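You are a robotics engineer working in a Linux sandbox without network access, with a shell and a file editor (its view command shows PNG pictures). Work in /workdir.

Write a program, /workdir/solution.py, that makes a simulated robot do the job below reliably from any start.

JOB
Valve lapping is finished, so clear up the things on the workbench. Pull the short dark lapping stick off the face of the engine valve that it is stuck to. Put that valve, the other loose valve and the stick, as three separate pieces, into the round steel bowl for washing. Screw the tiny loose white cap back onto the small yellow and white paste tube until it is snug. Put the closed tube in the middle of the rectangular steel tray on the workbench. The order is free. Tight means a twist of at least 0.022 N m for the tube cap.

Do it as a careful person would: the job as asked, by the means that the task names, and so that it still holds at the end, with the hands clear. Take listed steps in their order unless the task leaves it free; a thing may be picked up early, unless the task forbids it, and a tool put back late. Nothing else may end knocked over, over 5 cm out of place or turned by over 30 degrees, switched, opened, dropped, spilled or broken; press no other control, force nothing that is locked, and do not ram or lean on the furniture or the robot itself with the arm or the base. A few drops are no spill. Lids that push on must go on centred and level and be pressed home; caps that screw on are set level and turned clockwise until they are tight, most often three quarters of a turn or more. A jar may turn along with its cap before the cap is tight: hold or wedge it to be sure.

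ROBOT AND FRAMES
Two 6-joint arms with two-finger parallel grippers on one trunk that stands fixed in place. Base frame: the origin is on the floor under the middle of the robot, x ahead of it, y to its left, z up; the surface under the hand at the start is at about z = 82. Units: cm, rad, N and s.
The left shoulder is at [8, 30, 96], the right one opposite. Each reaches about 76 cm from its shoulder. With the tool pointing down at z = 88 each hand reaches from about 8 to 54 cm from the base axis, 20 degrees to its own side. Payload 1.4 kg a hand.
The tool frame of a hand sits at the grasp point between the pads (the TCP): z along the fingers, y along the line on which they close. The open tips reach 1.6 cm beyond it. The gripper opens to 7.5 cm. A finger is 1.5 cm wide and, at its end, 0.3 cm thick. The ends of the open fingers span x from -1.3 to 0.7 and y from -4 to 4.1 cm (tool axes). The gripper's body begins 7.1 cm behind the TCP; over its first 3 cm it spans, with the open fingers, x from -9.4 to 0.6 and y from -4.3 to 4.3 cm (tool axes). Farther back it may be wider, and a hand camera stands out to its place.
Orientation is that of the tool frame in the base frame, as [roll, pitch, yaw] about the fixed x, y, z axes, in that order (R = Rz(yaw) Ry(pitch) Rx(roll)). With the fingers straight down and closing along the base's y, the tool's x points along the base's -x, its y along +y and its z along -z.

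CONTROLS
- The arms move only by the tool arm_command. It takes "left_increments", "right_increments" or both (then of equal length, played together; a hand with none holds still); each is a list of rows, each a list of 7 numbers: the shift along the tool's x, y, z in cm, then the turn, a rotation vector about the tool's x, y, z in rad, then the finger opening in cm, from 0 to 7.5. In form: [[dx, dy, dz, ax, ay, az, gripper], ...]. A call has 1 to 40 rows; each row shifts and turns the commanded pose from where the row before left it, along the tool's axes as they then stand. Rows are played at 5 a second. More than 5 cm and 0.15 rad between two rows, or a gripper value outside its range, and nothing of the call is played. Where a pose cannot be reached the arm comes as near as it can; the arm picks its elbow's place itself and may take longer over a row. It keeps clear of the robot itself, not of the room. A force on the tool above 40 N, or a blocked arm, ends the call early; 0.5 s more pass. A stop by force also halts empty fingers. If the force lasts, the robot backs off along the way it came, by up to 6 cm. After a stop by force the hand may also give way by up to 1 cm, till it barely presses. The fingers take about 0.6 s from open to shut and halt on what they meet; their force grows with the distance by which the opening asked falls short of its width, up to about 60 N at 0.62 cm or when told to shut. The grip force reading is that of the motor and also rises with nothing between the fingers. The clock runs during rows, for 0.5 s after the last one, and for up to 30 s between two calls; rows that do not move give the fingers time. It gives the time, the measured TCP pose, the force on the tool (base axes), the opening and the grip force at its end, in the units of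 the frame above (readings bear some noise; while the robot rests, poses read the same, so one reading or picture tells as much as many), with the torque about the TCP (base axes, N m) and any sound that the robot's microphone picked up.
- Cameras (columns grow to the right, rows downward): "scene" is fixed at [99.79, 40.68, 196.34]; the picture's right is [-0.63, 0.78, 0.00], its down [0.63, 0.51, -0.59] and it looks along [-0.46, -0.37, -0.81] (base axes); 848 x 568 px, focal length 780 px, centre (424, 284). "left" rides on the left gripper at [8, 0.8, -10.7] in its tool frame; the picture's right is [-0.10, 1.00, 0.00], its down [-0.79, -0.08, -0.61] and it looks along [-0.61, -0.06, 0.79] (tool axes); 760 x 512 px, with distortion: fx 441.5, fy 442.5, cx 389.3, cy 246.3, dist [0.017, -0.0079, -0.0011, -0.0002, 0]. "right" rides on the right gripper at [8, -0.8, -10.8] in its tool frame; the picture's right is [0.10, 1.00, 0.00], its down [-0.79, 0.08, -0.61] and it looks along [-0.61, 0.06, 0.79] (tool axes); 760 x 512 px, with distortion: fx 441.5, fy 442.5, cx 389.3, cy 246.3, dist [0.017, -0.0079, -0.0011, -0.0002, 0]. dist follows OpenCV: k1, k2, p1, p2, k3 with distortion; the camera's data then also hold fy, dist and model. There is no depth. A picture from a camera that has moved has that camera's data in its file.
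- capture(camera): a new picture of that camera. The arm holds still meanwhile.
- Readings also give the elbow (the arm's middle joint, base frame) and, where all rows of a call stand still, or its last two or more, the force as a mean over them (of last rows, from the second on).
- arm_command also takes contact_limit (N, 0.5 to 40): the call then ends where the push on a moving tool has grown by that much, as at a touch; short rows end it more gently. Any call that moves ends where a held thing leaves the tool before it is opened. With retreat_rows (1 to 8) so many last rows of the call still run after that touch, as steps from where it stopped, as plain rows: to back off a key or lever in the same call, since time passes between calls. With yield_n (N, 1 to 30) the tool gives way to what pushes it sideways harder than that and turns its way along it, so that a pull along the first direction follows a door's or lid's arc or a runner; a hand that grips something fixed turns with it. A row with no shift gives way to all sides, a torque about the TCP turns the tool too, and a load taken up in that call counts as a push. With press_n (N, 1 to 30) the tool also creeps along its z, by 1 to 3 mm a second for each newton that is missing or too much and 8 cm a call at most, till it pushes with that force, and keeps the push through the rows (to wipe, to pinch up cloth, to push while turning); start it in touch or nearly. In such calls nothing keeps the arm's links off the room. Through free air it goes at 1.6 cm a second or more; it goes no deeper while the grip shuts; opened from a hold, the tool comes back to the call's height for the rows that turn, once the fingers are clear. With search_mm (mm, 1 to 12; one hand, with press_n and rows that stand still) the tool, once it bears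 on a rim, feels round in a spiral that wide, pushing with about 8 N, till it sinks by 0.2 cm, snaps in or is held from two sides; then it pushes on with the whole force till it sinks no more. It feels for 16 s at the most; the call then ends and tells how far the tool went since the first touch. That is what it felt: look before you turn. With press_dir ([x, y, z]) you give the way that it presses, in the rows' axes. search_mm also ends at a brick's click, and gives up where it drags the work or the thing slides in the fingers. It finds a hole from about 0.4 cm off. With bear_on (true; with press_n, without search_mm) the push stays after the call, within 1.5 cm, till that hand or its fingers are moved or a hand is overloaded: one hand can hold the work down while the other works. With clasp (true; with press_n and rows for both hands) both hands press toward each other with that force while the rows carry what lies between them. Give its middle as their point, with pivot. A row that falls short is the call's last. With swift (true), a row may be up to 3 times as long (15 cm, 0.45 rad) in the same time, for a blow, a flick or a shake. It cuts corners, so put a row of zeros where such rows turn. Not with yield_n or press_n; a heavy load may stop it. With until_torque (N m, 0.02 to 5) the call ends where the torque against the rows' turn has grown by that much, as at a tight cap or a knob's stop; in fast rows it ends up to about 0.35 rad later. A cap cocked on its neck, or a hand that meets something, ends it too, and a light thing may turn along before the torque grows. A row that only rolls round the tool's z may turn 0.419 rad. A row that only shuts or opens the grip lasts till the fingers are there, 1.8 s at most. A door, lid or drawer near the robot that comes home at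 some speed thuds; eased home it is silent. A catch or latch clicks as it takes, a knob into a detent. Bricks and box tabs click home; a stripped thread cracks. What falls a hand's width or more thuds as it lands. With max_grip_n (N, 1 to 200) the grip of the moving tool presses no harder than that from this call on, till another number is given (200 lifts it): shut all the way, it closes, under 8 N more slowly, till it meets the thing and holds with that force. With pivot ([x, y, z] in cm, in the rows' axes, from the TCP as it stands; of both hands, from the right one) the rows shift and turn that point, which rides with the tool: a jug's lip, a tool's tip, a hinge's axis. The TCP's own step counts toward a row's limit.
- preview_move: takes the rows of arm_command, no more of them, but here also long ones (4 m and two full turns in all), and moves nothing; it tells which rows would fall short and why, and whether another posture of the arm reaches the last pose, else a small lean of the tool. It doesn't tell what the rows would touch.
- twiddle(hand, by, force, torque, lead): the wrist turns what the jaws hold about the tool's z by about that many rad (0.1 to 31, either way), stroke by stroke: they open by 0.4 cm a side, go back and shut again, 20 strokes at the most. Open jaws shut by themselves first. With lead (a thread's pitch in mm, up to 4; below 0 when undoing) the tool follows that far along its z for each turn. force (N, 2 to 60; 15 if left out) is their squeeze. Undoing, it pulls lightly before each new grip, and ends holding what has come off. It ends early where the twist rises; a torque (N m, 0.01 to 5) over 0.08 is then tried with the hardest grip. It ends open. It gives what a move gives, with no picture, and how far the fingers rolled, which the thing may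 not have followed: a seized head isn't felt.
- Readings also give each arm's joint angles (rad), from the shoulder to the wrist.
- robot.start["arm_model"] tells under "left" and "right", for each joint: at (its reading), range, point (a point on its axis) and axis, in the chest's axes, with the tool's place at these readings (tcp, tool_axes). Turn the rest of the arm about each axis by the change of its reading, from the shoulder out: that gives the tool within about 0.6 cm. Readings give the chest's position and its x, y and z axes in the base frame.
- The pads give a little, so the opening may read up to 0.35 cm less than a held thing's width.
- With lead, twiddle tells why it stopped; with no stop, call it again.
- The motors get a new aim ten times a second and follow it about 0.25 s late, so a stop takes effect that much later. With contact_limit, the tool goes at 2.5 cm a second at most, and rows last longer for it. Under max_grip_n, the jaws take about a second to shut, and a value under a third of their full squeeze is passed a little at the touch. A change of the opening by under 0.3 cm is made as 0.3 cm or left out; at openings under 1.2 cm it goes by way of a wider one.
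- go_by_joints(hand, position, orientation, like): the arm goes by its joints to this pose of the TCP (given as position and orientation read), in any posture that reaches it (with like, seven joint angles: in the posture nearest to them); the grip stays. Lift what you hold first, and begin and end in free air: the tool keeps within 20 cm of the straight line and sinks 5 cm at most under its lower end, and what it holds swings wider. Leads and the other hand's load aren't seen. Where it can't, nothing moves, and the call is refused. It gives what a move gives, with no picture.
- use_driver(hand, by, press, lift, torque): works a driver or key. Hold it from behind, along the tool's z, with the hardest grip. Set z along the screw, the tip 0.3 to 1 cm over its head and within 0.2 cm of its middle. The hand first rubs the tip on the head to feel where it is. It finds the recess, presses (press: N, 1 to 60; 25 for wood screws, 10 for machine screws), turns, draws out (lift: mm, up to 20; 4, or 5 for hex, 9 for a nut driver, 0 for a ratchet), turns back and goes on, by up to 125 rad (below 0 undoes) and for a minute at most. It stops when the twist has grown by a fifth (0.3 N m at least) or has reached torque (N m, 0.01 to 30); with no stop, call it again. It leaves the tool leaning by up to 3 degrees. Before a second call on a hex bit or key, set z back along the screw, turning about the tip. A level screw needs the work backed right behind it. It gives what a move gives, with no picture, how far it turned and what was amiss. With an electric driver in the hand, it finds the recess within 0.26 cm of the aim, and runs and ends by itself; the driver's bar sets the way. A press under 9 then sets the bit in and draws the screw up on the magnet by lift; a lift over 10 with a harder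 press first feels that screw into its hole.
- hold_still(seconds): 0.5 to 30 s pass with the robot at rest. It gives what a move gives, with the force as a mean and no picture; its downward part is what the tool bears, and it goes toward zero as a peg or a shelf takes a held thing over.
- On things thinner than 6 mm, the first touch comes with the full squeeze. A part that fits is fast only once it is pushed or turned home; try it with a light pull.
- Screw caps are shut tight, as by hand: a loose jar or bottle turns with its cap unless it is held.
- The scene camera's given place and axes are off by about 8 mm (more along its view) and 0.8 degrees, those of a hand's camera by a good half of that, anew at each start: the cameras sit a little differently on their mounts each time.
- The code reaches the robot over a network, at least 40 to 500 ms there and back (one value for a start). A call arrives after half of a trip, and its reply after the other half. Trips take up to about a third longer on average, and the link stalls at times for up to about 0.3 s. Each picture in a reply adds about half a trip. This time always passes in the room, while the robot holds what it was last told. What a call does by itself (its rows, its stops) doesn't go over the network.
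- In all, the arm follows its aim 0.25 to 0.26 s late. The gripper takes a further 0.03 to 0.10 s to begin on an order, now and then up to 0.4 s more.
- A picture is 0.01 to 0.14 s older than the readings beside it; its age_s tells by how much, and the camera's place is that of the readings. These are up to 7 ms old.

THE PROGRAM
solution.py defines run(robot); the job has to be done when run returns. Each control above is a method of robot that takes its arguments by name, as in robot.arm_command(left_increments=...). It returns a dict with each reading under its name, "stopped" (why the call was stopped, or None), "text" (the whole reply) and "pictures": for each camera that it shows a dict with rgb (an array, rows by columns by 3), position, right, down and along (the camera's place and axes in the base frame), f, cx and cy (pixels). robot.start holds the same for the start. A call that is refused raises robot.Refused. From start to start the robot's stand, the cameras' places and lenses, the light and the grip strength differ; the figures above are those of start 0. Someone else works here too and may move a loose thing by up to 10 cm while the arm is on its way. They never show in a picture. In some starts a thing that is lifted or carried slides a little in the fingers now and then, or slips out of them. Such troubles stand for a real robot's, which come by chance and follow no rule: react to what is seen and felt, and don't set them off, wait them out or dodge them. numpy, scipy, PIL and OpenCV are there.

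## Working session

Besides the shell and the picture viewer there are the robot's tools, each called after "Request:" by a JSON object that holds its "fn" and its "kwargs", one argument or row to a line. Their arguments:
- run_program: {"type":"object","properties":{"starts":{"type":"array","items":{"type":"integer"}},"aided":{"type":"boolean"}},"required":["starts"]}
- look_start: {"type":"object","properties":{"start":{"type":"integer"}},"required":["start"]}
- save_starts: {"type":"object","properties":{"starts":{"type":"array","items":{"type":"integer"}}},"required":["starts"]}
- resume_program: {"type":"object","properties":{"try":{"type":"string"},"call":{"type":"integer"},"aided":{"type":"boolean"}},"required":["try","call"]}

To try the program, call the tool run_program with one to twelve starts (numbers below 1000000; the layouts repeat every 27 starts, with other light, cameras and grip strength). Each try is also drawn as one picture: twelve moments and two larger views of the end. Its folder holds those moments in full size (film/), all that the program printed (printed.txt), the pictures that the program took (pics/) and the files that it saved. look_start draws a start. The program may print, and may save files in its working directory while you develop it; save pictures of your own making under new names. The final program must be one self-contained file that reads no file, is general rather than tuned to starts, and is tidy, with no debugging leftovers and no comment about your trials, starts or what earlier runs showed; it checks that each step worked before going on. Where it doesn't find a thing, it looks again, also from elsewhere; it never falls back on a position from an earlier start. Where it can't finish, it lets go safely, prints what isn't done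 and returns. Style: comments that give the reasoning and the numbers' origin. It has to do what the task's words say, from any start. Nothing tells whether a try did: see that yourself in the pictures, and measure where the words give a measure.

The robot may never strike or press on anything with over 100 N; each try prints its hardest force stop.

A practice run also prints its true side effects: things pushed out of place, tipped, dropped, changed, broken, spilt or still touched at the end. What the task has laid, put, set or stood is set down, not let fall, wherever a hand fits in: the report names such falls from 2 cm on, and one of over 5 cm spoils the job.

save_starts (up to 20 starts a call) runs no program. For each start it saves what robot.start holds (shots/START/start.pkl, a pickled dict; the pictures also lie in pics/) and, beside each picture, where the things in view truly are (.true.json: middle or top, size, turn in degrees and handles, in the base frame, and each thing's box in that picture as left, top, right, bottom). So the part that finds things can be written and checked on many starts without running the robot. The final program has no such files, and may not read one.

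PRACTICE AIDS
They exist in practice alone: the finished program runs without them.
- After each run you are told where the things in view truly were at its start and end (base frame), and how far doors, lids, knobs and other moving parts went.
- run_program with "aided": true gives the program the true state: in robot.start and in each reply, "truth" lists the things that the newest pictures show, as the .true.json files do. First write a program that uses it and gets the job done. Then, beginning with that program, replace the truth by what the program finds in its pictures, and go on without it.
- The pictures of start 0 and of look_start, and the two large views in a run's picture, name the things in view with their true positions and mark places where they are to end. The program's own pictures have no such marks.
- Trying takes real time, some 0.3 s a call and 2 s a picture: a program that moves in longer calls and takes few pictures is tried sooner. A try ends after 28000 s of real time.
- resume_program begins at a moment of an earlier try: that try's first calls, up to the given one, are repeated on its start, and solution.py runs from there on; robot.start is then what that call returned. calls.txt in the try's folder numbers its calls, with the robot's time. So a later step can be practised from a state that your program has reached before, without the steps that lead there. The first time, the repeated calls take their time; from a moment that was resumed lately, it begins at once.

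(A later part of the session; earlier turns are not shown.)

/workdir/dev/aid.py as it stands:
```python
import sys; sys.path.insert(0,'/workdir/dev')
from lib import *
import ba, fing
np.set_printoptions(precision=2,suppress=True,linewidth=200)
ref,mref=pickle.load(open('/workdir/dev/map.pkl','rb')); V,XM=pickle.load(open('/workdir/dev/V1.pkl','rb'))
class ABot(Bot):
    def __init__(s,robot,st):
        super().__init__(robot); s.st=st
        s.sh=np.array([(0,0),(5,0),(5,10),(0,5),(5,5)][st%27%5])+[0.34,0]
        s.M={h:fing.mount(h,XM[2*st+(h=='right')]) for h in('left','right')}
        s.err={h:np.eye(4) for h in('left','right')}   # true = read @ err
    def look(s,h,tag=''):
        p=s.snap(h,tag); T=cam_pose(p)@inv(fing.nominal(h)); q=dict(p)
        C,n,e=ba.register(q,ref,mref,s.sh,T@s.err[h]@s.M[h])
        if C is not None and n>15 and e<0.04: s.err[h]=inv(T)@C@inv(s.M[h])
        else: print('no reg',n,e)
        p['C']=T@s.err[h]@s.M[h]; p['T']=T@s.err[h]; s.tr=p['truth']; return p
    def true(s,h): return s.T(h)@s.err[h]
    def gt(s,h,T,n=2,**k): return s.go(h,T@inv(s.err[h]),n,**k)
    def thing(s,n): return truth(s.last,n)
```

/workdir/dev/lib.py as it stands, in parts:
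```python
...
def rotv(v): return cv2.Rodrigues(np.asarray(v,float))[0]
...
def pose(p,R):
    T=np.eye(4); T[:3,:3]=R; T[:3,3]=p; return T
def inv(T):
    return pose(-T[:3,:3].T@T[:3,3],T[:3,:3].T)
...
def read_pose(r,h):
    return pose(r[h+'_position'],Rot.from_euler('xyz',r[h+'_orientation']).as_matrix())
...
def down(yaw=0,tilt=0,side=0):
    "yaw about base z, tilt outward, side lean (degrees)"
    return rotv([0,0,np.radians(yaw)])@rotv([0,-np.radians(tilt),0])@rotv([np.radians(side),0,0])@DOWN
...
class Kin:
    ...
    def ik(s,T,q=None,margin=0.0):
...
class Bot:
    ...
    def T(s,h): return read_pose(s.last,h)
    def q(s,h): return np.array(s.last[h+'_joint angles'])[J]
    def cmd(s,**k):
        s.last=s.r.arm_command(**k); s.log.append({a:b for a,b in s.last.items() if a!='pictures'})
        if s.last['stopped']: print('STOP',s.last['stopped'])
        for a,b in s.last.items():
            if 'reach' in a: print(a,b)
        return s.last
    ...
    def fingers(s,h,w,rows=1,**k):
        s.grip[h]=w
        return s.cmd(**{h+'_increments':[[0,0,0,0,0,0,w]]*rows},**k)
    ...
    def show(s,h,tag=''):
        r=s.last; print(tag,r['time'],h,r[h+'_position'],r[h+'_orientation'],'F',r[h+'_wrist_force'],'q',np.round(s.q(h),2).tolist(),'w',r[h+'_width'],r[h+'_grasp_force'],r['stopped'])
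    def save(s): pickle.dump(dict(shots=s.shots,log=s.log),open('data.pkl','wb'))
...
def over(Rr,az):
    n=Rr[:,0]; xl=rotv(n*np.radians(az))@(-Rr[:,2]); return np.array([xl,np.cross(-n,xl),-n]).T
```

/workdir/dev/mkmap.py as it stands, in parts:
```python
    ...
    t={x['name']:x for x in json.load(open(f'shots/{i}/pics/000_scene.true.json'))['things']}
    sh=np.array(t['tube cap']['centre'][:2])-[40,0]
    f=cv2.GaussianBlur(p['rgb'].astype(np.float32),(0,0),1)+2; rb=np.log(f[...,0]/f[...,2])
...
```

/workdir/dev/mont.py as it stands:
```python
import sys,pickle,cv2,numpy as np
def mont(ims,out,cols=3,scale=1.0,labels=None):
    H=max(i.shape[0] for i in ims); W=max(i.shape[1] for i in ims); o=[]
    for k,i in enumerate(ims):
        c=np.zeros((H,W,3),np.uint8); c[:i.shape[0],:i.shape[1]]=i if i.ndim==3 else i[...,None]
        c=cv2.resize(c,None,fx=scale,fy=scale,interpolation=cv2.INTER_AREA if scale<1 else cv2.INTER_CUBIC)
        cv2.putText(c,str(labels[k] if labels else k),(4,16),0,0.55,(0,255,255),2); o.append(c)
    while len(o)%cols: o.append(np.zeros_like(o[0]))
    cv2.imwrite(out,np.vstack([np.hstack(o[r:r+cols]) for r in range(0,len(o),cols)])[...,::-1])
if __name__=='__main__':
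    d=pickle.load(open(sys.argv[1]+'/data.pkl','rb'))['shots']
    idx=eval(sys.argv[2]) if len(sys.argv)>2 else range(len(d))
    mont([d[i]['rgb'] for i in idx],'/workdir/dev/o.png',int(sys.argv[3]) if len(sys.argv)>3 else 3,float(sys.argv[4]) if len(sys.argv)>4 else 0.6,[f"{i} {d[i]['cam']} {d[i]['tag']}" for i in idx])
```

View /workdir/dev/o.png

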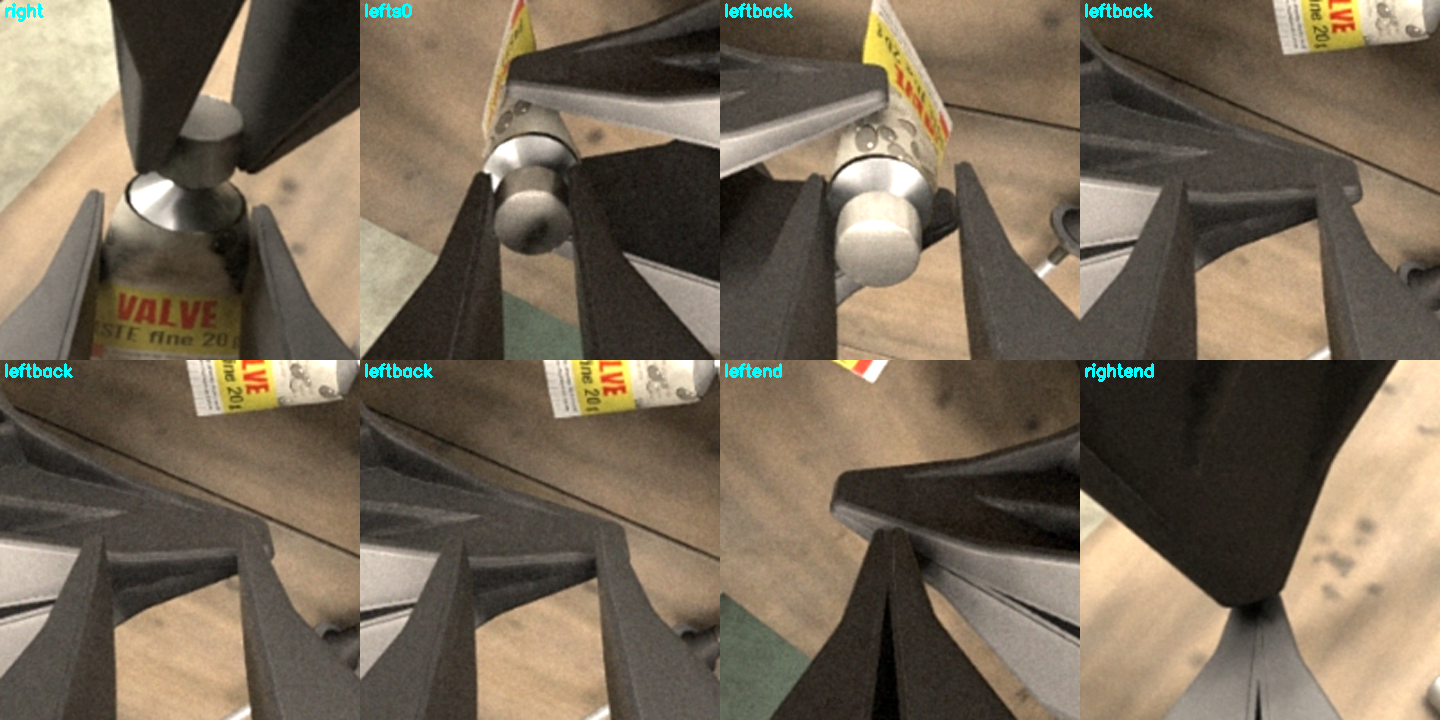

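```bash
cd /workdir; python3 - <<'E'
import sys; sys.path.insert(0,'dev')
import pickle; from lib import *
np.set_printoptions(precision=2,suppress=True,linewidth=200)
a=pickle.load(open('runs/009_start5/data.pkl','rb'))['log']; d=pickle.load(open('runs/010_start5/data.pkl','rb'))['log']
T0=read_pose(a[-2],'right')
for r in a[-4:]+d[:7]:
    print(r['time'],(inv(T0)@read_pose(r,'left'))[:3,3],(inv(T0)@read_pose(r,'right'))[:3,3],np.array(r['left_wrist_force'])@T0[:3,:3],np.array(r['right_wrist_force'])@T0[:3,:3],r['left_width'],r['left_joint angles'])
print(d[0]['text'][-500:])
E
```

```text
100.5 [3.79 0.16 0.27] [ 0.   -0.01  0.  ] [ 1.65 -0.54  1.76] [ 0.68 -2.46  1.17] 1.41 [0.742, 0.274, 0.0, 1.525, 1.002, 1.473, -0.14]
103.1 [3.56 0.12 0.52] [0. 0. 0.] [ 0.44 -0.   -3.16] [ 0.68 -1.11  1.32] 1.41 [0.742, 0.272, 0.0, 1.536, 0.997, 1.471, -0.141]
104.0 [3.56 0.13 0.53] [0. 0. 0.] [ 1.03 -0.48 -1.72] [ 1.05 -2.58  1.01] 1.41 [0.74, 0.272, 0.0, 1.536, 0.997, 1.471, -0.14]
107.8 [2.9  0.11 0.37] [-0.32 -0.04  0.  ] [ 4.48 -0.73 -1.17] [ 0.44 -1.7   0.54] 1.41 [0.742, 0.278, 0.0, 1.557, 0.962, 1.47, -0.134]
111.2 [2.35 0.06 0.23] [-0.87 -0.09  0.05] [ 3.91  1.37 -4.33] [-1.12 -1.27  2.57] 1.41 [0.812, 0.239, 0.0, 1.632, 0.92, 1.478, -0.752]
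113.0 [2.3  0.06 0.09] [-0.94 -0.04  0.02] [ 2.63  0.78 -1.52] [-1.4  -1.66  1.32] 1.41 [0.852, 0.147, 0.0, 1.777, 0.86, 1.492, -1.414]
115.3 [2.32 0.08 0.09] [-0.49  0.02 -0.05] [0.27 0.36 0.55] [ 0.34 -1.36  1.21] 2.39 [0.85, 0.141, 0.0, 1.782, 0.855, 1.491, -1.419]
120.0 [1.52 0.32 0.42] [-0.49  0.   -0.04] [-0.37 -0.73  0.08] [ 1.08 -0.37  0.38] 2.39 [0.634, 0.267, 0.0, 1.653, 0.894, 1.442, 0.761]
122.8 [1.55 0.28 0.41] [-0.49 -0.   -0.03] [ 0.74  1.01 -3.75] [-0.82 -1.79  0.86] 1.86 [0.634, 0.267, 0.0, 1.653, 0.894, 1.438, 0.763]
125.0 [1.73 0.33 0.01] [-0.39 -0.04 -0.04] [-0.45 -0.45  4.04] [ 0.2  -1.68  1.08] 1.98 [0.714, 0.295, 0.0, 1.58, 0.906, 1.456, 0.063]
127.5 [ 1.68 -0.17 -0.73] [-0.54 -0.02  0.07] [-0.96 -0.23 -0.05] [-0.27 -0.03  0.47] 0.0 [0.784, 0.279, 0.0, 1.593, 0.887, 1.45, -0.457]
2]
left_elbow: [11.71, 24.0, 121.68]
right_position: [34.3, 1.89, 93.28]
right_orientation: [3.04, -1.213, 2.198]
right_wrist_force: [-2.1, 1.2, -1.9]
right_ft_torque: [-0.05, -0.03, -0.01]
right_width: 2.74
right_grasp_force: 16.3
right_joint angles: [0.435, 0.778, 0.0, 1.555, 1.033, 0.365, 1.292]
right_elbow: [24.6, -21.41, 114.81]
left joints allow a turn about the tool's z of: [1.222, -2.967]
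chest position: [0.01, -0.02, 95.99]
chest axes: [[1.0, 0.0, 0.0], [0.0, 1.0, 0.0], [0.0, 0.0, 1.0]]
```

```bash
cd /workdir
cat > solution.py <<'E'
import sys; sys.path.insert(0,'/workdir/dev')
from aid import *
def run(robot):
    b=ABot(robot,5)
    def st(tag):
        c,t=b.thing('tube cap'),b.thing('valve paste tube'); r=b.last
        print(tag,'q6 %.2f'%b.q('left')[5],'cap',c['yaw'],c['tilt'],'tube',t['yaw'],t['tilt'],'d %.2f'%np.linalg.norm(np.subtract(c['centre'],t['centre'])),'Tz %.3f'%(b.T('left')[:3,2]@r['left_ft_torque']),r['left_width'],r['left_grasp_force'],rel()[0],[ (k,v) for k,v in r.items() if 'sound' in k or 'hear' in k])
    def goal(d,az,off=(0,0)):
        TR=b.true('right'); R=over(TR[:3,:3],az); tip=TR[:3,3]+TR[:3,:3]@[1.98,0.08+off[0],0.93+off[1]]
        return pose(tip+TR[:3,0]*d-R@[-0.12,0,1.82],R)
    def rel():
        X=inv(b.true('right'))@b.true('left'); return (X@[-0.12,0,1.82,1])[:3]-[1.98,.08,.93], X[:3,2]
    def turn(a,**k):
        n=int(np.ceil(abs(a)/0.12)); b.cmd(left_increments=[[0,0,0,0,0,a/n,b.grip['left']]]*n,**k)
    try:
        b.look('left'); b.look('right'); st('start')
        turn(0.7); st('a'); turn(0.7); st('b'); b.look('left','s0')
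        for k,F in enumerate((4,4,4,4,8,15)):
            b.fingers('left',2.8,2); b.cmd(left_increments=[[0,0,-1.5,0,0,0,2.8]]); turn(-2.1); b.gt('left',goal(0.8,-125)); b.look('left','back'); b.gt('left',goal(-0.1,-125),3); b.look('left','back'); 
            b.fingers('left',0,5,max_grip_n=F); st('shut')
            for j in range(4): turn(0.6); st('t')
        b.look('left','end'); b.look('right','end')
    finally: b.save()
E
```

```text
(no output)
```

Request:
{"fn": "resume_program", "kwargs": {
  "try": "009_start5",
  "call": 88,
  "aided": true
}}

```text
start 5: the program ran to its end; ended at 249 s after 97 calls; force stops 0; side effects: crate paste tube is still touched; crate paste tube/cap is still touched; picture: runs/011_start5/film.png
truly, at the start (base frame, cm): intake valve middle [46.9, 5.4, 83.5], turned -90.0 degrees; steel wash bowl middle [58.0, 18.0, 85.0], turned -90.0 degrees; exhaust valve middle [42.9, 15.2, 82.6], turned 148.0 degrees; lapping stick middle [40.9, 8.2, 82.9], turned -90.0 degrees; valve paste tube middle [40.0, -16.1, 82.9], turned 90.0 degrees; small steel tray middle [56.0, -22.0, 84.0], turned -90.0 degrees; wire brush middle [37.4, -48.6, 82.8], turned -90.0 degrees; paint brush middle [60.0, -48.0, 82.7], turned -70.0 degrees; tube cap middle [40.0, 0.0, 82.4], turned -90.0 degrees; cotton rag middle [62.8, 57.6, 82.1], its own corners [[52.0, 68.3, 82.2], [52.1, 46.7, 82.2], [73.9, 46.8, 82.1], [73.5, 68.8, 82.2]], 98% lying open
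truly, at the end (base frame, cm): intake valve middle [46.9, 5.4, 83.5], turned -90.0 degrees; steel wash bowl middle [58.0, 18.0, 85.0], turned -90.0 degrees; exhaust valve middle [42.9, 15.2, 82.6], turned 148.0 degrees; lapping stick middle [40.9, 8.2, 82.9], turned -90.0 degrees; valve paste tube middle [34.1, 2.4, 92.2], turned -60.0 degrees; small steel tray middle [56.0, -22.0, 84.0], turned -90.0 degrees; tube cap middle [33.6, 3.3, 95.0], turned 72.0 degrees; cylinder head middle [78.4, -0.5, 86.5], turned 180.0 degrees
truly, parts that move: right workbench drawer slides from 0 (shut) to 320 (open) mm: 0 at the start, 0 to 0 on the way, 0 at the end
145.0 22 tube -60.0 22 d 3.23 Tz -0.033 1.41 6.8 [-0.12  0.32 -0.2 ] []
t q6 -0.52 cap 108.0 22 tube -60.0 22 d 3.25 Tz -0.073 1.41 6.3 [-0.13  0.38 -0.59] []
t q6 -1.06 cap 71.0 22 tube -60.0 22 d 3.16 Tz -0.035 1.41 6.6 [-0.08  0.24 -0.88] []
t q6 -1.65 cap 37.0 22 tube -60.0 22 d 3.14 Tz -0.052 1.41 6.4 [-0.05  0.   -1.05] []
shut q6 0.56 cap 38.0 21 tube -60.0 21 d 3.11 Tz -0.002 1.41 6.4 [-0.16 -0.07  0.08] []
t q6 0.02 cap 6.0 21 tube -60.0 21 d 3.11 Tz -0.075 1.41 6.4 [-0.16  0.16 -0.08] []
t q6 -0.51 cap -27.0 21 tube -60.0 21 d 3.11 Tz -0.087 1.41 6.4 [-0.11  0.31 -0.42] []
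t q6 -1.06 cap -63.0 21 tube -60.0 21 d 3.11 Tz -0.095 1.41 6.5 [-0.06  0.34 -0.78] []
t q6 -1.65 cap -100.0 21 tube -60.0 21 d 3.11 Tz -0.077 1.41 6.0 [-0.02  0.25 -1.  ] []
shut q6 0.56 cap -100.0 22 tube -60.0 22 d 3.01 Tz 0.023 1.44 6.3 [-0.29 -0.07  0.14] []
t q6 0.03 cap -133.0 22 tube -60.0 22 d 3.11 Tz 0.015 1.44 6.4 [-0.32  0.14 -0.01] []
t q6 -0.51 cap -166.0 22 tube -60.0 22 d 3.05 Tz -0.071 1.44 6.4 [-0.3   0.31 -0.31] []
t q6 -1.07 cap 161.0 22 tube -60.0 22 d 3.05 Tz -0.074 1.44 6.5 [-0.25  0.37 -0.7 ] []
t q6 -1.65 cap 125.0 21 tube -60.0 22 d 3.01 Tz -0.087 1.44 6.5 [-0.21  0.14 -1.  ] []
shut q6 0.56 cap 125.0 21 tube -60.0 21 d 3.01 Tz 0.000 1.41 6.3 [-0.18  0.1   0.01] []
t q6 0.03 cap 89.0 21 tube -60.0 21 d 3.01 Tz -0.075 1.41 6.3 [-0.18  0.25 -0.24] []
t q6 -0.50 cap 73.0 21 tube -60.0 21 d 2.92 Tz -0.073 1.41 6.5 [-0.14  0.29 -0.75] []
t q6 -1.05 cap 73.0 21 tube -60.0 21 d 3.01 Tz -0.152 1.41 6.5 [-0.09  0.31 -0.75] []
t q6 -1.63 cap 73.0 21 tube -60.0 21 d 2.98 Tz -0.107 1.44 7.3 [-0.04  0.47 -0.96] []
shut q6 0.56 cap 73.0 20 tube -60.0 20 d 2.98 Tz 0.009 1.41 9.6 [-0.1   0.1   0.02] []
t q6 0.04 cap 73.0 20 tube -60.0 20 d 3.01 Tz -0.097 1.41 9.6 [-0.05  0.2  -0.14] []
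t q6 -0.50 cap 73.0 20 tube -60.0 20 d 2.98 Tz -0.077 1.41 9.6 [-0.04  0.34 -0.63] []
t q6 -1.05 cap 73.0 20 tube -60.0 20 d 2.98 Tz -0.115 1.41 10.4 [-0.02  0.36 -0.75] []
t q6 -1.64 cap 73.0 20 tube -60.0 20 d 2.98 Tz -0.130 1.41 10.6 [ 0.05  0.41 -1.02] []
shut q6 0.55 cap 73.0 20 tube -60.0 20 d 3.01 Tz 0.013 1.41 16.0 [-0.21  0.06  0.08] []
t q6 0.04 cap 72.0 20 tube -60.0 20 d 3.00 Tz -0.169 1.41 16.9 [-0.23  0.21 -0.17] []
t q6 -0.50 cap 72.0 21 tube -60.0 21 d 3.00 Tz -0.123 1.41 16.2 [-0.23  0.3  -0.41] []
t q6 -1.06 cap 72.0 21 tube -60.0 21 d 2.98 Tz -0.138 1.41 17.4 [-0.18  0.42 -0.57] []
t q6 -1.64 cap 72.0 20 tube -60.0 20 d 2.98 Tz -0.178 1.41 17.2 [-0.16  0.37 -0.96] []
```

```bash
cd /workdir; head -16 runs/011_start5/printed.txt
```

```text
start q6 -0.13 cap -105.0 17 tube -60.0 18 d 3.35 Tz 0.039 1.41 12.3 [-0.03 -0.08 -0.07] []
a q6 -0.75 cap -143.0 18 tube -60.0 18 d 3.27 Tz -0.102 1.41 11.8 [-0.02  0.22 -0.36] []
b q6 -1.41 cap 179.0 19 tube -60.0 18 d 3.17 Tz -0.052 1.41 11.9 [-0.03  0.4  -0.73] []
shut q6 0.55 cap 179.0 22 tube -60.0 22 d 3.22 Tz -0.012 1.41 6.5 [-0.12  0.14  0.05] []
t q6 0.02 cap 145.0 22 tube -60.0 22 d 3.23 Tz -0.033 1.41 6.8 [-0.12  0.32 -0.2 ] []
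t q6 -0.52 cap 108.0 22 tube -60.0 22 d 3.25 Tz -0.073 1.41 6.3 [-0.13  0.38 -0.59] []
t q6 -1.06 cap 71.0 22 tube -60.0 22 d 3.16 Tz -0.035 1.41 6.6 [-0.08  0.24 -0.88] []
t q6 -1.65 cap 37.0 22 tube -60.0 22 d 3.14 Tz -0.052 1.41 6.4 [-0.05  0.   -1.05] []
shut q6 0.56 cap 38.0 21 tube -60.0 21 d 3.11 Tz -0.002 1.41 6.4 [-0.16 -0.07  0.08] []
t q6 0.02 cap 6.0 21 tube -60.0 21 d 3.11 Tz -0.075 1.41 6.4 [-0.16  0.16 -0.08] []
t q6 -0.51 cap -27.0 21 tube -60.0 21 d 3.11 Tz -0.087 1.41 6.4 [-0.11  0.31 -0.42] []
t q6 -1.06 cap -63.0 21 tube -60.0 21 d 3.11 Tz -0.095 1.41 6.5 [-0.06  0.34 -0.78] []
t q6 -1.65 cap -100.0 21 tube -60.0 21 d 3.11 Tz -0.077 1.41 6.0 [-0.02  0.25 -1.  ] []
shut q6 0.56 cap -100.0 22 tube -60.0 22 d 3.01 Tz 0.023 1.44 6.3 [-0.29 -0.07  0.14] []
t q6 0.03 cap -133.0 22 tube -60.0 22 d 3.11 Tz 0.015 1.44 6.4 [-0.32  0.14 -0.01] []
t q6 -0.51 cap -166.0 22 tube -60.0 22 d 3.05 Tz -0.071 1.44 6.4 [-0.3   0.31 -0.31] []
```

```bash
cd /workdir
cat dev/ba.py; cat > dev/t10.py <<'E'
import sys; sys.path.insert(0,'/workdir/dev')
from lib import *
np.set_printoptions(precision=2,suppress=True,linewidth=200)
st=pickle.load(open('shots/0/start.pkl','rb')); K={h:Kin(st,h) for h in('left','right')}
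print(K['left'].lim.T, K['left'].pt, K['left'].ax, K['left'].T0, K['left'].q0)
def marg(h,T):
    q=K[h].ik(T)
    if q is None: return -1,None
    return min((q-K[h].lim[:,0]).min(),(K[h].lim[:,1]-q).min()),q
out=[]
for yaw in(-30,-15,0,15,30):
  for pit in(0,15,30):
    for aL,aR in((50,50),(30,70),(70,30)):
      for P in([34,0,90],[40,0,90],[40,5,90]):
        for tl in(0,20):
          R0=down(yaw,pit); L=R0@rotv([np.radians(aL),0,0])@rotv([0,-np.radians(tl),0]); R=R0@rotv([np.radians(-aR),0,0])
          P=np.array(P,float); ml,ql=marg('left',pose(P+R0[:,0]*2.5,L)); mr,qr=marg('right',pose(P-R0[:,0]*3,R))
          out.append((min(ml,mr),yaw,pit,aL,aR,P,tl,ql,qr,L[:,2],R[:,2]))
out.sort(key=lambda a:-a[0])
for o in out[:12]: print(*o)
E
python3 dev/t10.py
```

```text
"true camera poses from the bench's texture (dev tool)"
import sys; sys.path.insert(0,'/workdir/dev')
from lib import *
from scipy.optimize import least_squares
RES=0.06; X0,X1,Y0,Y1=24,72,-45,45
GX,GY=np.meshgrid(np.arange(X0,X1,RES),np.arange(Y0,Y1,RES),indexing='ij')
def woodmask(rgb):
    f=cv2.GaussianBlur(rgb.astype(np.float32),(0,0),2)+2
    rb=np.log(f[...,0]/f[...,2]); rg=np.log(f[...,0]/f[...,1])
    m0=np.median(rb[:200]);
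    m=((rb>m0-0.17)&(rb<m0+0.3)).astype(np.uint8)
    m=cv2.morphologyEx(m,cv2.MORPH_CLOSE,np.ones((9,9)))
    return cv2.erode(m,np.ones((13,13)))
def ortho(p,C,shift=(0,0)):
    if 'hp' not in p:
        p['hp']=np.log(p['rgb'].astype(np.float32).mean(2)+8); p['m']=woodmask(p['rgb'])
    Y=(np.stack([GX+shift[0],GY+shift[1],np.full_like(GX,82)],-1)-C[:3,3])@C[:3,:3]
    z=np.maximum(Y[...,2],1e-3); x=Y[...,0]/z; y=Y[...,1]/z; r2=np.minimum(x*x+y*y,3); k=cam_D(p); K=cam_K(p)
    g=1+k[0]*r2+k[1]*r2*r2
    u=((x*g+2*k[2]*x*y+k[3]*(r2+2*x*x))*K[0,0]+K[0,2]).astype(np.float32); v=((y*g+k[2]*(r2+2*y*y)+2*k[3]*x*y)*K[1,1]+K[1,2]).astype(np.float32)
    im=cv2.remap(p['hp'],u,v,cv2.INTER_LINEAR); m=cv2.remap(p['m'],u,v,cv2.INTER_NEAREST)
    if p['cam']!='scene': m=m*(z<36)
    m=m.astype(np.float32)
    bl=lambda s: cv2.GaussianBlur(im*m,(0,0),s)/(cv2.GaussianBlur(m,(0,0),s)+1e-4)
    return np.clip(bl(1.5)-bl(10),-0.12,0.12)*m,m
def match(a,ma,b,mb,rad,P=32,thr=0.6,step=32):
    out=[]; both=cv2.erode(ma,np.ones((2*P+1,2*P+1)))*mb
    for i in range(P+rad,a.shape[0]-P-rad,step):
        for j in range(P+rad,a.shape[1]-P-rad,step):
            if not both[i,j]: continue
            s=cv2.matchTemplate(b[i-P-rad:i+P+rad+1,j-P-rad:j+P+rad+1],a[i-P:i+P+1,j-P:j+P+1],cv2.TM_CCOEFF_NORMED)
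            _,mx,_,(x,y)=cv2.minMaxLoc(s)
            if mx<thr or not(0<x<2*rad and 0<y<2*rad): continue
            s2=s.copy(); s2[max(0,y-6):y+7,max(0,x-6):x+7]=-1
            if s2.max()>mx-0.06: continue
            dx=(s[y,x-1]-s[y,x+1])/(2*(s[y,x-1]-2*mx+s[y,x+1])); dy=(s[y-1,x]-s[y+1,x])/(2*(s[y-1,x]-2*mx+s[y+1,x]))
            out.append([X0+i*RES,Y0+j*RES,X0+(i+y+dy-rad)*RES,Y0+(j+x+dx-rad)*RES])
    return np.array(out).reshape(-1,4)
def pert(C,x): return pose(C[:3,3]+x[:3],rotv(x[3:])@C[:3,:3])
def hit(C,n):
    d=n@C[:3,:3].T; return (C[:3,3]+d*((82-C[2,3])/d[:,2])[:,None])[:,:2]
def torays(C,xy):
    return (np.c_[xy,np.full(len(xy),82.)]-C[:3,3])@C[:3,:3]
def register(p,ref,mref,shift=(0,0),C=None,rads=(50,14,8)):
    C=cam_pose(p) if C is None else C; C0=C
    for rad in rads:
        a,ma=ortho(p,C,shift); M=match(a,ma,ref,mref,rad,thr=0.5,step=24)
        if len(M)<8: return None,len(M),9
        n=torays(C,M[:,:2]+shift)
        f=lambda x: np.r_[(hit(pert(C,x),n)-M[:,2:]-shift).ravel(),x[:3]*0.01,x[3:]*0.1]
        s=least_squares(f,np.zeros(6),loss='soft_l1',f_scale=0.1); s=least_squares(f,s.x,loss='cauchy',f_scale=0.04)
        C=pert(C,s.x)
    return C,len(M),np.median(np.abs(s.fun[:-6]))
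[[-2.58 -1.54  0.03 -1.54  0.03 -2.06]
 [ 3.02  2.06  3.05  1.54  3.11  2.06]] [[  6.01  29.99  91.92]
 [  8.01  29.98  96.01]
 [ 19.88  29.92 119.59]
 [ 44.11  29.8  112.58]
 [ 48.11  29.78 105.21]
 [ 44.19  29.82 101.65]] [[ 0.    0.   -1.  ]
 [ 0.    1.    0.  ]
 [ 0.    1.    0.  ]
 [ 0.    1.    0.  ]
 [ 1.   -0.    0.01]
 [-0.01 -0.    1.  ]] [[-1.    0.01  0.01 39.9 ]
 [ 0.01  1.    0.   29.93]
 [-0.01  0.   -1.   88.51]
 [ 0.    0.    0.    1.  ]] [ 0.    0.47  1.63  1.04  1.58 -0.  ]
0.8539402232502122 0 15 50 50 [40.  0. 90.] 0 [0.48 0.37 2.03 0.06 0.92 0.59] [0.42 0.51 1.75 0.24 0.89 0.54] [ 0.17 -0.77 -0.62] [ 0.17  0.77 -0.62]
0.8504125081788964 -15 15 30 70 [40.  5. 90.] 0 [0.45 0.39 1.8  0.6  1.1  0.2 ] [ 0.48  0.54  2.07 -0.6   0.89  1.  ] [ 0.09 -0.54 -0.84] [ 0.33  0.88 -0.33]
0.8491937153312411 -15 30 30 70 [40.  5. 90.] 0 [0.47 0.23 2.08 0.21 1.16 0.19] [ 0.52  0.47  2.14 -0.69  0.99  0.81] [ 0.29 -0.6  -0.75] [ 0.41  0.86 -0.3 ]
0.8477940532443506 0 30 50 50 [40.  0. 90.] 0 [ 0.52  0.3   2.21 -0.24  1.04  0.52] [ 0.46  0.38  1.96 -0.04  0.99  0.47] [ 0.32 -0.77 -0.56] [ 0.32  0.77 -0.56]
0.8384605791527355 -15 0 50 50 [40.  0. 90.] 20 [0.45 0.37 2.02 0.09 0.87 0.6 ] [0.4  0.5  1.83 0.18 0.92 0.88] [ 0.14 -0.78 -0.6 ] [ 0.2   0.74 -0.64]
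0.8341631302776324 -15 15 30 70 [40.  5. 90.] 20 [0.47 0.15 2.22 0.04 1.22 0.37] [ 0.48  0.54  2.07 -0.6   0.89  1.  ] [ 0.4  -0.59 -0.7 ] [ 0.33  0.88 -0.33]
0.8166809610625738 -15 15 50 50 [40.  0. 90.] 20 [ 0.47  0.31  2.24 -0.31  0.92  0.57] [ 0.44  0.38  1.97 -0.    1.08  0.79] [ 0.28 -0.82 -0.49] [ 0.36  0.7  -0.62]
0.8142977633624486 0 15 50 50 [40.  5. 90.] 0 [0.35 0.32 2.09 0.14 0.85 0.46] [0.53 0.58 1.65 0.21 0.95 0.64] [ 0.17 -0.77 -0.62] [ 0.17  0.77 -0.62]
0.8140568097507144 -15 30 30 70 [40.  0. 90.] 0 [0.59 0.32 1.98 0.19 1.23 0.3 ] [ 0.4   0.41  2.24 -0.68  0.88  0.76] [ 0.29 -0.6  -0.75] [ 0.41  0.86 -0.3 ]
0.7823270266823288 -15 0 50 50 [34.  0. 90.] 20 [ 0.53  0.19  2.27 -0.04  0.93  0.68] [0.46 0.32 2.1  0.05 0.96 0.94] [ 0.14 -0.78 -0.6 ] [ 0.2   0.74 -0.64]
0.7816962461086474 0 15 50 50 [34.  0. 90.] 0 [ 0.57  0.2   2.27 -0.06  0.98  0.68] [0.49 0.32 2.03 0.1  0.93 0.6 ] [ 0.17 -0.77 -0.62] [ 0.17  0.77 -0.62]
0.7776853478741382 -15 30 50 50 [40.  0. 90.] 0 [0.46 0.4  2.03 0.02 0.81 0.24] [ 0.5   0.28  2.12 -0.2   1.23  0.69] [ 0.11 -0.82 -0.56] [ 0.51  0.66 -0.56]
```

```bash
cd /workdir; cat > solution.py <<'E'
import sys; sys.path.insert(0,'/workdir/dev')
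from aid import *
def run(robot):
    b=ABot(robot,5)
    def st(tag):
        r=b.last; T=b.T('left')
        print(tag,'FL',np.array(r['left_wrist_force'])@T[:3,:3],'FR',np.array(r['right_wrist_force'])@T[:3,:3],r['left_width'],r['right_width'],'rel',(inv(T)@b.T('right'))[:3,3],[ (k,v) for k,v in r.items() if 'sound' in k or 'hear' in k],[(t['centre'],t['tilt']) for t in r['truth'] if t['name'] in('lapping stick','intake valve')])
    try:
        h='left'; b.grip[h]=3.5; R=down(-24.7); g=np.array([41.08,8.15])
        for z in(91,87,85):
            b.gt(h,pose([*g,z],R)); b.look(h)
        b.gt(h,pose([*g,83.8],R),3); b.look(h); print(b.true(h)[:3,3])
        b.fingers(h,0,6,max_grip_n=40); b.show(h); b.look(h,'grip')
        b.gt(h,pose([*g,88],R),1); b.look(h,'lift'); st('lift')
        R0=down(0,10); L=R0@rotv([np.radians(50),0,0]); Rr=R0@rotv([np.radians(-50),0,0]); F=np.array([39,0,89.])
        TL=pose(F+R0[:,0]*3-L[:,2]*0.75,L); b.gt(h,TL); b.look(h,'V'); b.gt(h,TL); b.look(h,'V')
        T=b.true(h); S=(T@[-6.2,0,0.75-0.08*6.2,1])[:3]
        h='right'; b.grip[h]=4
        for d in(7,3.5,0.7):
            b.gt(h,pose(S-Rr[:,2]*d,Rr)); b.look(h,d)
        b.look('left'); st('at')
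        b.fingers(h,0,6,max_grip_n=40); b.look(h,'grip'); st('grip')
        for i in range(10):
            b.cmd(left_increments=[[0.25,0,0,0,0,0,0]]*2,right_increments=[[-0.25,0,0,0,0,0,0]]*2); st(i)
        b.look('left'); b.look('right')
    finally: b.save()
E
```

```text
(no output)
```

Request:
{"fn": "run_program", "kwargs": {
  "starts": [5],
  "aided": true
}}

```text
start 5: the program ran to its end; ended at 53 s after 47 calls; force stops 0; side effects: crate intake valve is still touched; crate lapping stick is still touched; picture: runs/012_start5/film.png
truly, at the start (base frame, cm): intake valve middle [46.9, 5.4, 83.5], turned -90.0 degrees; steel wash bowl middle [58.0, 18.0, 85.0], turned -90.0 degrees; exhaust valve middle [42.9, 15.2, 82.6], turned 148.0 degrees; lapping stick middle [40.9, 8.2, 82.9], turned -90.0 degrees; valve paste tube middle [40.0, -16.1, 82.9], turned 90.0 degrees; small steel tray middle [56.0, -22.0, 84.0], turned -90.0 degrees; wire brush middle [37.4, -48.6, 82.8], turned -90.0 degrees; paint brush middle [60.0, -48.0, 82.7], turned -70.0 degrees; tube cap middle [40.0, 0.0, 82.4], turned -90.0 degrees; cotton rag middle [62.8, 57.6, 82.1], its own corners [[52.0, 68.3, 82.2], [52.1, 46.7, 82.2], [73.9, 46.8, 82.1], [73.5, 68.8, 82.2]], 98% lying open
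truly, at the end (base frame, cm): intake valve middle [47.3, 1.0, 91.1], turned -83.0 degrees; steel wash bowl middle [58.0, 18.0, 85.0], turned -90.0 degrees; exhaust valve middle [42.9, 15.2, 82.6], turned 148.0 degrees; lapping stick middle [30.8, 0.1, 86.9], turned -80.0 degrees; valve paste tube middle [40.0, -16.1, 82.9], turned 90.0 degrees; small steel tray middle [56.0, -22.0, 84.0], turned -90.0 degrees; tube cap middle [40.0, 0.0, 82.4], turned -90.0 degrees; cylinder head middle [78.4, -0.5, 86.5], turned 180.0 degrees; labelled petrol bottle middle [92.0, -2.0, 92.1], turned -90.0 degrees
[41.11  7.96 83.83]
 15.4 left [41.34, 7.72, 83.69] [3.14, 0.014, 2.675] F [2.8, -2.2, 2.3] q [0.56, 0.82, 1.23, 1.07, 1.57, 0.09] w 0.68 41.6 None
lift FL [-3.71 -0.63  2.33] FR [ 0.99 -0.05 -0.18] 0.68 7.49 rel [-16.28 -34.61  -2.33] [] [([46.4, 5.7, 86.1], 94), ([40.3, 8.6, 85.7], 94)]
at FL [ 0.31 -0.35 -1.95] FR [ 2.32 -1.27 -0.07] 0.68 3.99 rel [-6.39  0.51 -0.37] [] [([42.4, 0.5, 90.1], 104), ([35.9, 0.0, 88.6], 104)]
grip FL [ 0.35 -1.51 -0.7 ] FR [ 1.59 -0.93 -0.71] 0.68 0.38 rel [-6.45  0.61 -0.22] [('heard', 'pop')] [([42.6, 0.4, 90.2], 100), ([35.9, 0.0, 88.5], 104)]
0 FL [-5.01  1.16  1.71] FR [ 5.56 -2.19  0.17] 0.68 0.38 rel [-7.64  0.34 -0.53] [] [([43.0, 0.6, 90.3], 101), ([35.3, 0.0, 88.0], 103)]
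1 FL [-3.37 -0.43  1.61] FR [ 5.52 -1.96 -0.51] 0.68 0.38 rel [-8.82  0.18 -0.82] [] [([43.4, 0.8, 90.4], 100), ([34.7, 0.1, 87.7], 103)]
2 FL [-4.18  1.36  1.61] FR [ 5.79 -1.66  0.51] 0.68 0.38 rel [-9.73  0.4  -0.89] [] [([43.8, 0.9, 90.5], 100), ([34.1, -0.1, 87.7], 103)]
3 FL [-4.04  1.2   2.25] FR [ 7.16 -1.92  1.37] 0.68 0.38 rel [-10.79   0.37  -0.9 ] [] [([44.3, 0.9, 90.6], 100), ([33.6, 0.0, 87.6], 103)]
4 FL [-3.85  0.31 -0.27] FR [ 6.6  -1.48  2.11] 0.68 0.38 rel [-11.71   0.33  -1.  ] [] [([44.8, 0.9, 90.7], 100), ([33.2, 0.0, 87.4], 103)]
5 FL [-3.89  1.63  2.97] FR [ 5.37 -1.32 -0.11] 0.68 0.38 rel [-12.66   0.38  -0.99] [] [([45.3, 0.9, 90.7], 100), ([32.8, 0.0, 87.3], 103)]
6 FL [-3.9   1.07  1.88] FR [ 5.71 -1.06  0.75] 0.68 0.38 rel [-13.75   0.49  -0.9 ] [] [([45.8, 0.9, 90.8], 100), ([32.2, 0.1, 87.2], 103)]
7 FL [-3.3   0.86  2.12] FR [ 4.85 -1.32  1.67] 0.68 0.42 rel [-14.7    0.41  -0.97] [] [([46.3, 1.0, 90.9], 100), ([31.7, 0.1, 87.1], 103)]
8 FL [-3.26  1.37  1.64] FR [ 6.21 -1.78 -1.11] 0.68 0.42 rel [-15.73   0.48  -1.05] [] [([46.8, 1.0, 91.0], 100), ([31.3, 0.0, 87.0], 103)]
9 FL [-4.74  0.61  2.39] FR [ 6.07 -0.33  0.07] 0.68 0.42 rel [-16.72   0.54  -1.1 ] [] [([47.3, 1.0, 91.1], 100), ([30.8, 0.1, 86.9], 103)]
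```

```bash
cd /workdir; python3 dev/mont.py runs/012_start5 "[2,4,7,8,10,11,12,13,14]" 3 0.66
```

```text
(no output)
```

View /workdir/dev/o.png

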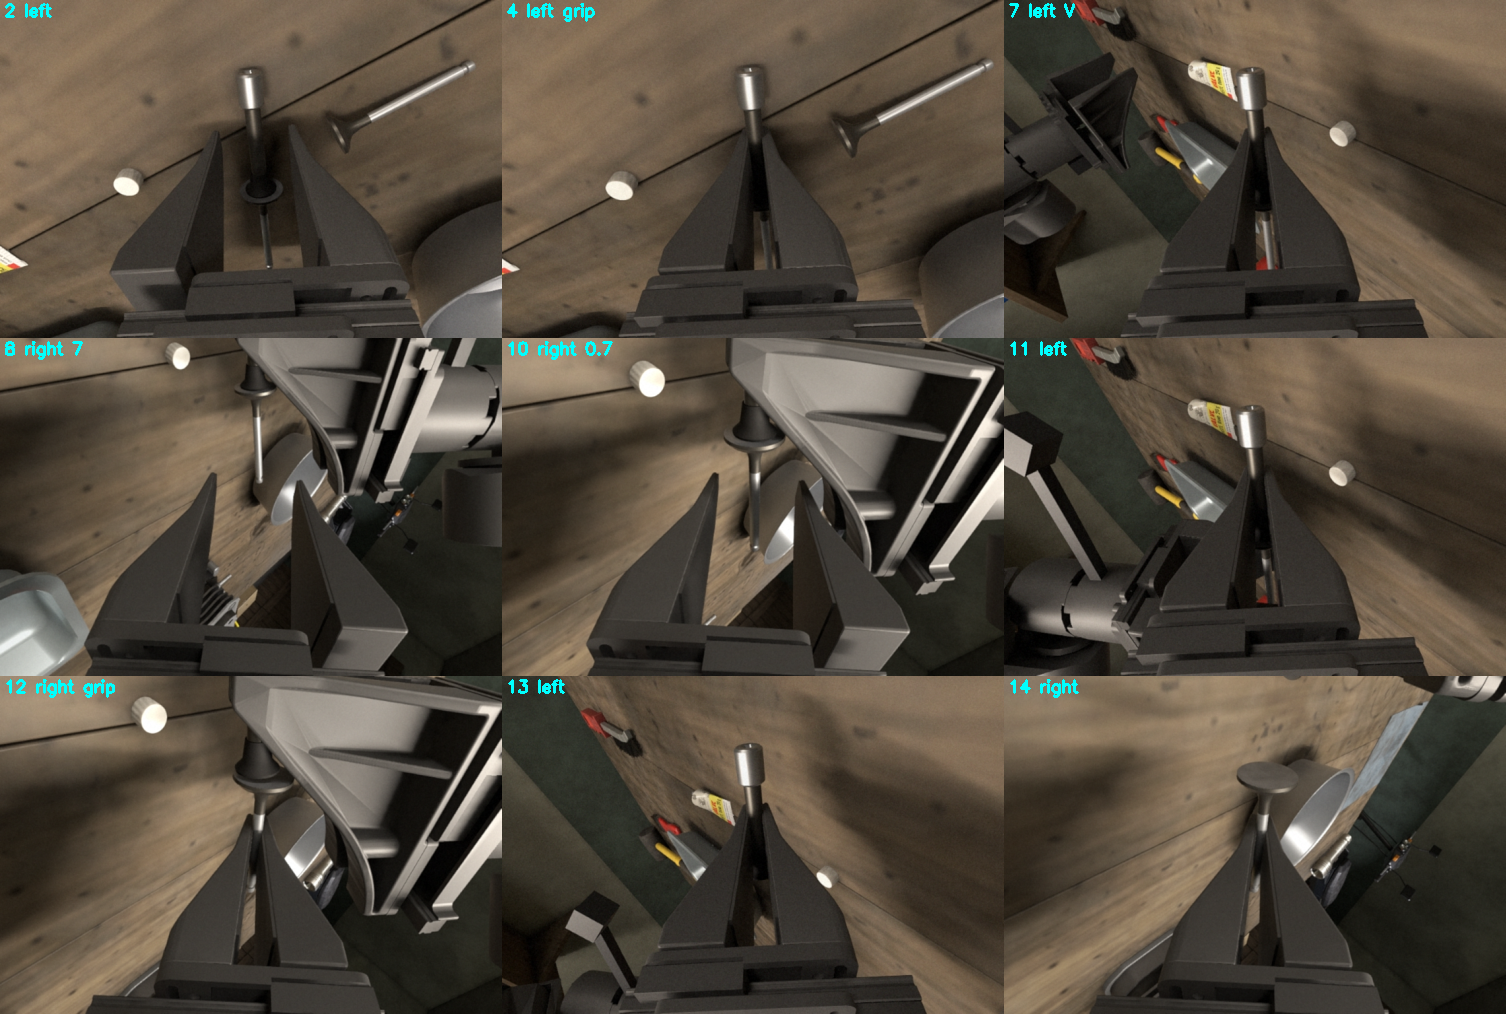

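```bash
cd /workdir
cat > solution.py <<'E'
import sys; sys.path.insert(0,'/workdir/dev')
from aid import *
def run(robot):
    b=ABot(robot,5)
    def st(tag):
        c,t=b.thing('tube cap'),b.thing('valve paste tube'); r=b.last
        d=(np.subtract(c['centre'],t['centre']))@b.true('right')[:3,:3]
        print(tag,'cap',c['yaw'],c['tilt'],'tube',t['tilt'],d,'F',np.array(r['left_wrist_force'])@b.true('right')[:3,:3],r['left_width'],rel()[0],r.get('heard',''))
    def goal(d,az,off=(0,0),tilt=(0,0)):
        TR=b.true('right'); R=rotv(TR[:3,:3]@np.radians([0,*tilt]))@over(TR[:3,:3],az); tip=TR[:3,3]+TR[:3,:3]@[1.98,0.08+off[0],0.93+off[1]]
        return pose(tip+TR[:3,0]*d-R@[-0.12,0,1.82],R)
    def rel():
        X=inv(b.true('right'))@b.true('left'); return (X@[-0.12,0,1.82,1])[:3]-[1.98,.08,.93], X[:3,2]
    def turn(a,**k):
        n=int(np.ceil(abs(a)/0.12)); b.cmd(left_increments=[[0,0,0,0,0,a/n,b.grip['left']]]*n,**k)
    def push(d):
        n=int(np.ceil(abs(d)/0.15)); b.cmd(left_increments=[[0,0,d/n,0,0,0,b.grip['left']]]*n)
    try:
        b.look('left'); b.look('right'); b.gt('left',goal(1.5,-170)); b.look('left')
        for off,tilt in [((.15,0),(0,0)),((0,.25),(0,0)),((-.25,0),(0,0)),((0,0),(0,6)),((0,0),(0,-12)),((0,0),(12,0))]:
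            print('==',off,tilt)
            b.gt('left',goal(0.8,-170,off,tilt)); b.look('right'); b.look('left')
            b.gt('left',goal(0.35,-170,off,tilt),3); b.gt('left',goal(0.15,-170,off,tilt),4); st('over')
            push(0.6); st('p1'); push(0.6); st('p2'); turn(1.0); st('turn'); push(-2.2); st('pull'); push(1.6); turn(-1.5); push(-2.0); st('off'); turn(0.5)
    finally: b.save()
E
```

```text
(no output)
```

Request:
{"fn": "resume_program", "kwargs": {
  "try": "008_start5",
  "call": 69,
  "aided": true
}}

```text
start 5: the program ran to its end; ended at 275 s after 119 calls; force stops 0; side effects: crate paste tube is still touched; crate paste tube/cap is still touched; picture: runs/013_start5/film.png
truly, at the start (base frame, cm): intake valve middle [46.9, 5.4, 83.5], turned -90.0 degrees; steel wash bowl middle [58.0, 18.0, 85.0], turned -90.0 degrees; exhaust valve middle [42.9, 15.2, 82.6], turned 148.0 degrees; lapping stick middle [40.9, 8.2, 82.9], turned -90.0 degrees; valve paste tube middle [40.0, -16.1, 82.9], turned 90.0 degrees; small steel tray middle [56.0, -22.0, 84.0], turned -90.0 degrees; wire brush middle [37.4, -48.6, 82.8], turned -90.0 degrees; paint brush middle [60.0, -48.0, 82.7], turned -70.0 degrees; tube cap middle [40.0, 0.0, 82.4], turned -90.0 degrees; cotton rag middle [62.8, 57.6, 82.1], its own corners [[52.0, 68.3, 82.2], [52.1, 46.7, 82.2], [73.9, 46.8, 82.1], [73.5, 68.8, 82.2]], 98% lying open
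truly, at the end (base frame, cm): intake valve middle [46.9, 5.4, 83.5], turned -90.0 degrees; steel wash bowl middle [58.0, 18.0, 85.0], turned -90.0 degrees; exhaust valve middle [42.9, 15.2, 82.6], turned 148.0 degrees; lapping stick middle [40.9, 8.2, 82.9], turned -90.0 degrees; valve paste tube middle [34.0, 2.3, 92.1], turned -60.0 degrees; small steel tray middle [56.0, -22.0, 84.0], turned -90.0 degrees; tube cap middle [34.0, 3.3, 97.2], turned -173.0 degrees; right workbench drawer middle [44.7, -31.8, 67.0], slid to 0.0 (shut 0.0, open 32.0); cylinder head middle [78.4, -0.5, 86.5], turned 180.0 degrees
truly, parts that move: right workbench drawer slides from 0 (shut) to 320 (open) mm: 0 at the start, 0 to 0 on the way, 0 at the end
 -0.51] 
pull cap -161.0 18 tube 18 [ 3.27  0.04 -0.03] F [-4.55  0.22 -0.31] 1.41 [ 0.06  0.5  -0.3 ] 
off cap -76.0 18 tube 19 [4.17 0.09 0.07] F [-1.5   0.35  0.56] 1.41 [ 0.92 -0.26  0.45] 
== (-0.25, 0) (0, 0)
over cap -105.0 20 tube 19 [ 3.61 -0.35 -0.32] F [ 1.92 -1.17 -0.32] 1.41 [ 0.22 -0.22 -0.07] 
p1 cap -105.0 20 tube 19 [ 3.51 -0.35 -0.29] F [ 3.95 -0.54 -1.44] 1.41 [ 0.17 -0.28 -0.06] 
p2 cap -105.0 20 tube 20 [ 3.57 -0.26 -0.19] F [ 4.53  1.13 -3.53] 1.41 [ 0.11 -0.22 -0.08] 
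turn cap -159.0 20 tube 20 [ 3.31  0.   -0.06] F [ 2.42  1.63 -5.  ] 1.41 [-0.13  0.48 -0.57] 
pull cap -160.0 20 tube 20 [3.2  0.07 0.04] F [-3.01  0.37  0.48] 1.41 [ 0.01  0.5  -0.35] 
off cap -75.0 20 tube 20 [ 4.22 -0.19  0.17] F [-1.8  -1.27  3.2 ] 1.41 [ 0.83 -0.39  0.37] 
== (0, 0) (0, 6)
over cap -106.0 23 tube 20 [ 3.39  0.08 -0.04] F [-1.17 -3.32  4.08] 1.41 [ 0.11 -0.04  0.1 ] 
p1 cap -106.0 23 tube 20 [ 3.39  0.08 -0.04] F [ 1.44 -1.55  3.4 ] 1.41 [ 0.05 -0.05  0.08] 
p2 cap -106.0 23 tube 20 [ 3.29  0.08 -0.01] F [ 3.37 -0.49 -1.28] 1.41 [-0.03 -0.09  0.08] 
turn cap -161.0 22 tube 21 [ 3.29  0.06 -0.08] F [ 3.17  0.64 -5.12] 1.41 [-0.04  0.33 -0.31] 
pull cap -162.0 21 tube 20 [4.14 0.07 0.51] F [-2.26 -0.09 -3.79] 1.41 [0.9  0.51 0.25] 
off cap -149.0 17 tube 17 [ 3.96  0.67 -0.17] F [-1.89 -0.23  1.63] 1.41 [ 0.67 -0.16  0.5 ] 
== (0, 0) (0, -12)
over cap -173.0 20 tube 17 [ 3.54  0.21 -1.11] F [ 1.64  1.33 -5.25] 1.41 [ 0.11  0.02 -0.05] 
p1 cap -173.0 21 tube 18 [ 3.5   0.16 -1.21] F [ 1.37 -0.26 -1.54] 1.41 [ 0.04  0.1  -0.14] 
p2 cap -173.0 21 tube 18 [ 2.89  0.21 -1.15] F [ 1.58  0.83 -1.3 ] 1.41 [-0.52  0.13 -0.15] 
turn cap 127.0 22 tube 19 [ 2.61 -0.95 -1.  ] F [ 1.12 -0.96 -4.75] 1.41 [-0.58  0.23 -0.68] 
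pull cap 127.0 21 tube 19 [ 4.01 -0.81 -0.38] F [-2.14  0.15  0.83] 1.41 [ 0.88  0.22 -0.09] 
off cap -145.0 18 tube 19 [ 4.65  0.3  -0.68] F [-1.83 -0.1   0.25] 1.41 [ 1.08 -0.48  0.18] 
== (0, 0) (12, 0)
over cap -176.0 5 tube 19 [ 3.47  0.27 -0.71] F [-0.4  -0.57  5.66] 1.41 [ 0.36 -0.14  0.33] 
p1 cap -176.0 5 tube 19 [ 3.38  0.27 -0.67] F [ 2.9  0.8 -2.3] 1.41 [ 0.24 -0.17  0.34] 
p2 cap -176.0 5 tube 20 [ 3.4   0.32 -0.65] F [ 3.75  1.62 -2.84] 1.41 [ 0.2  -0.1   0.43] 
turn cap 130.0 4 tube 22 [ 3.24  0.09 -0.24] F [ 3.31  2.05 -3.89] 1.41 [0.07 0.69 0.38] 
pull cap 130.0 3 tube 21 [ 4.28 -0.21 -0.25] F [-1.37  0.08  3.19] 1.41 [1.13 0.5  0.25] 
off cap -146.0 5 tube 20 [ 4.68  0.41 -0.92] F [-1.76 -1.38  2.76] 1.41 [ 1.49 -0.48 -0.02]
```

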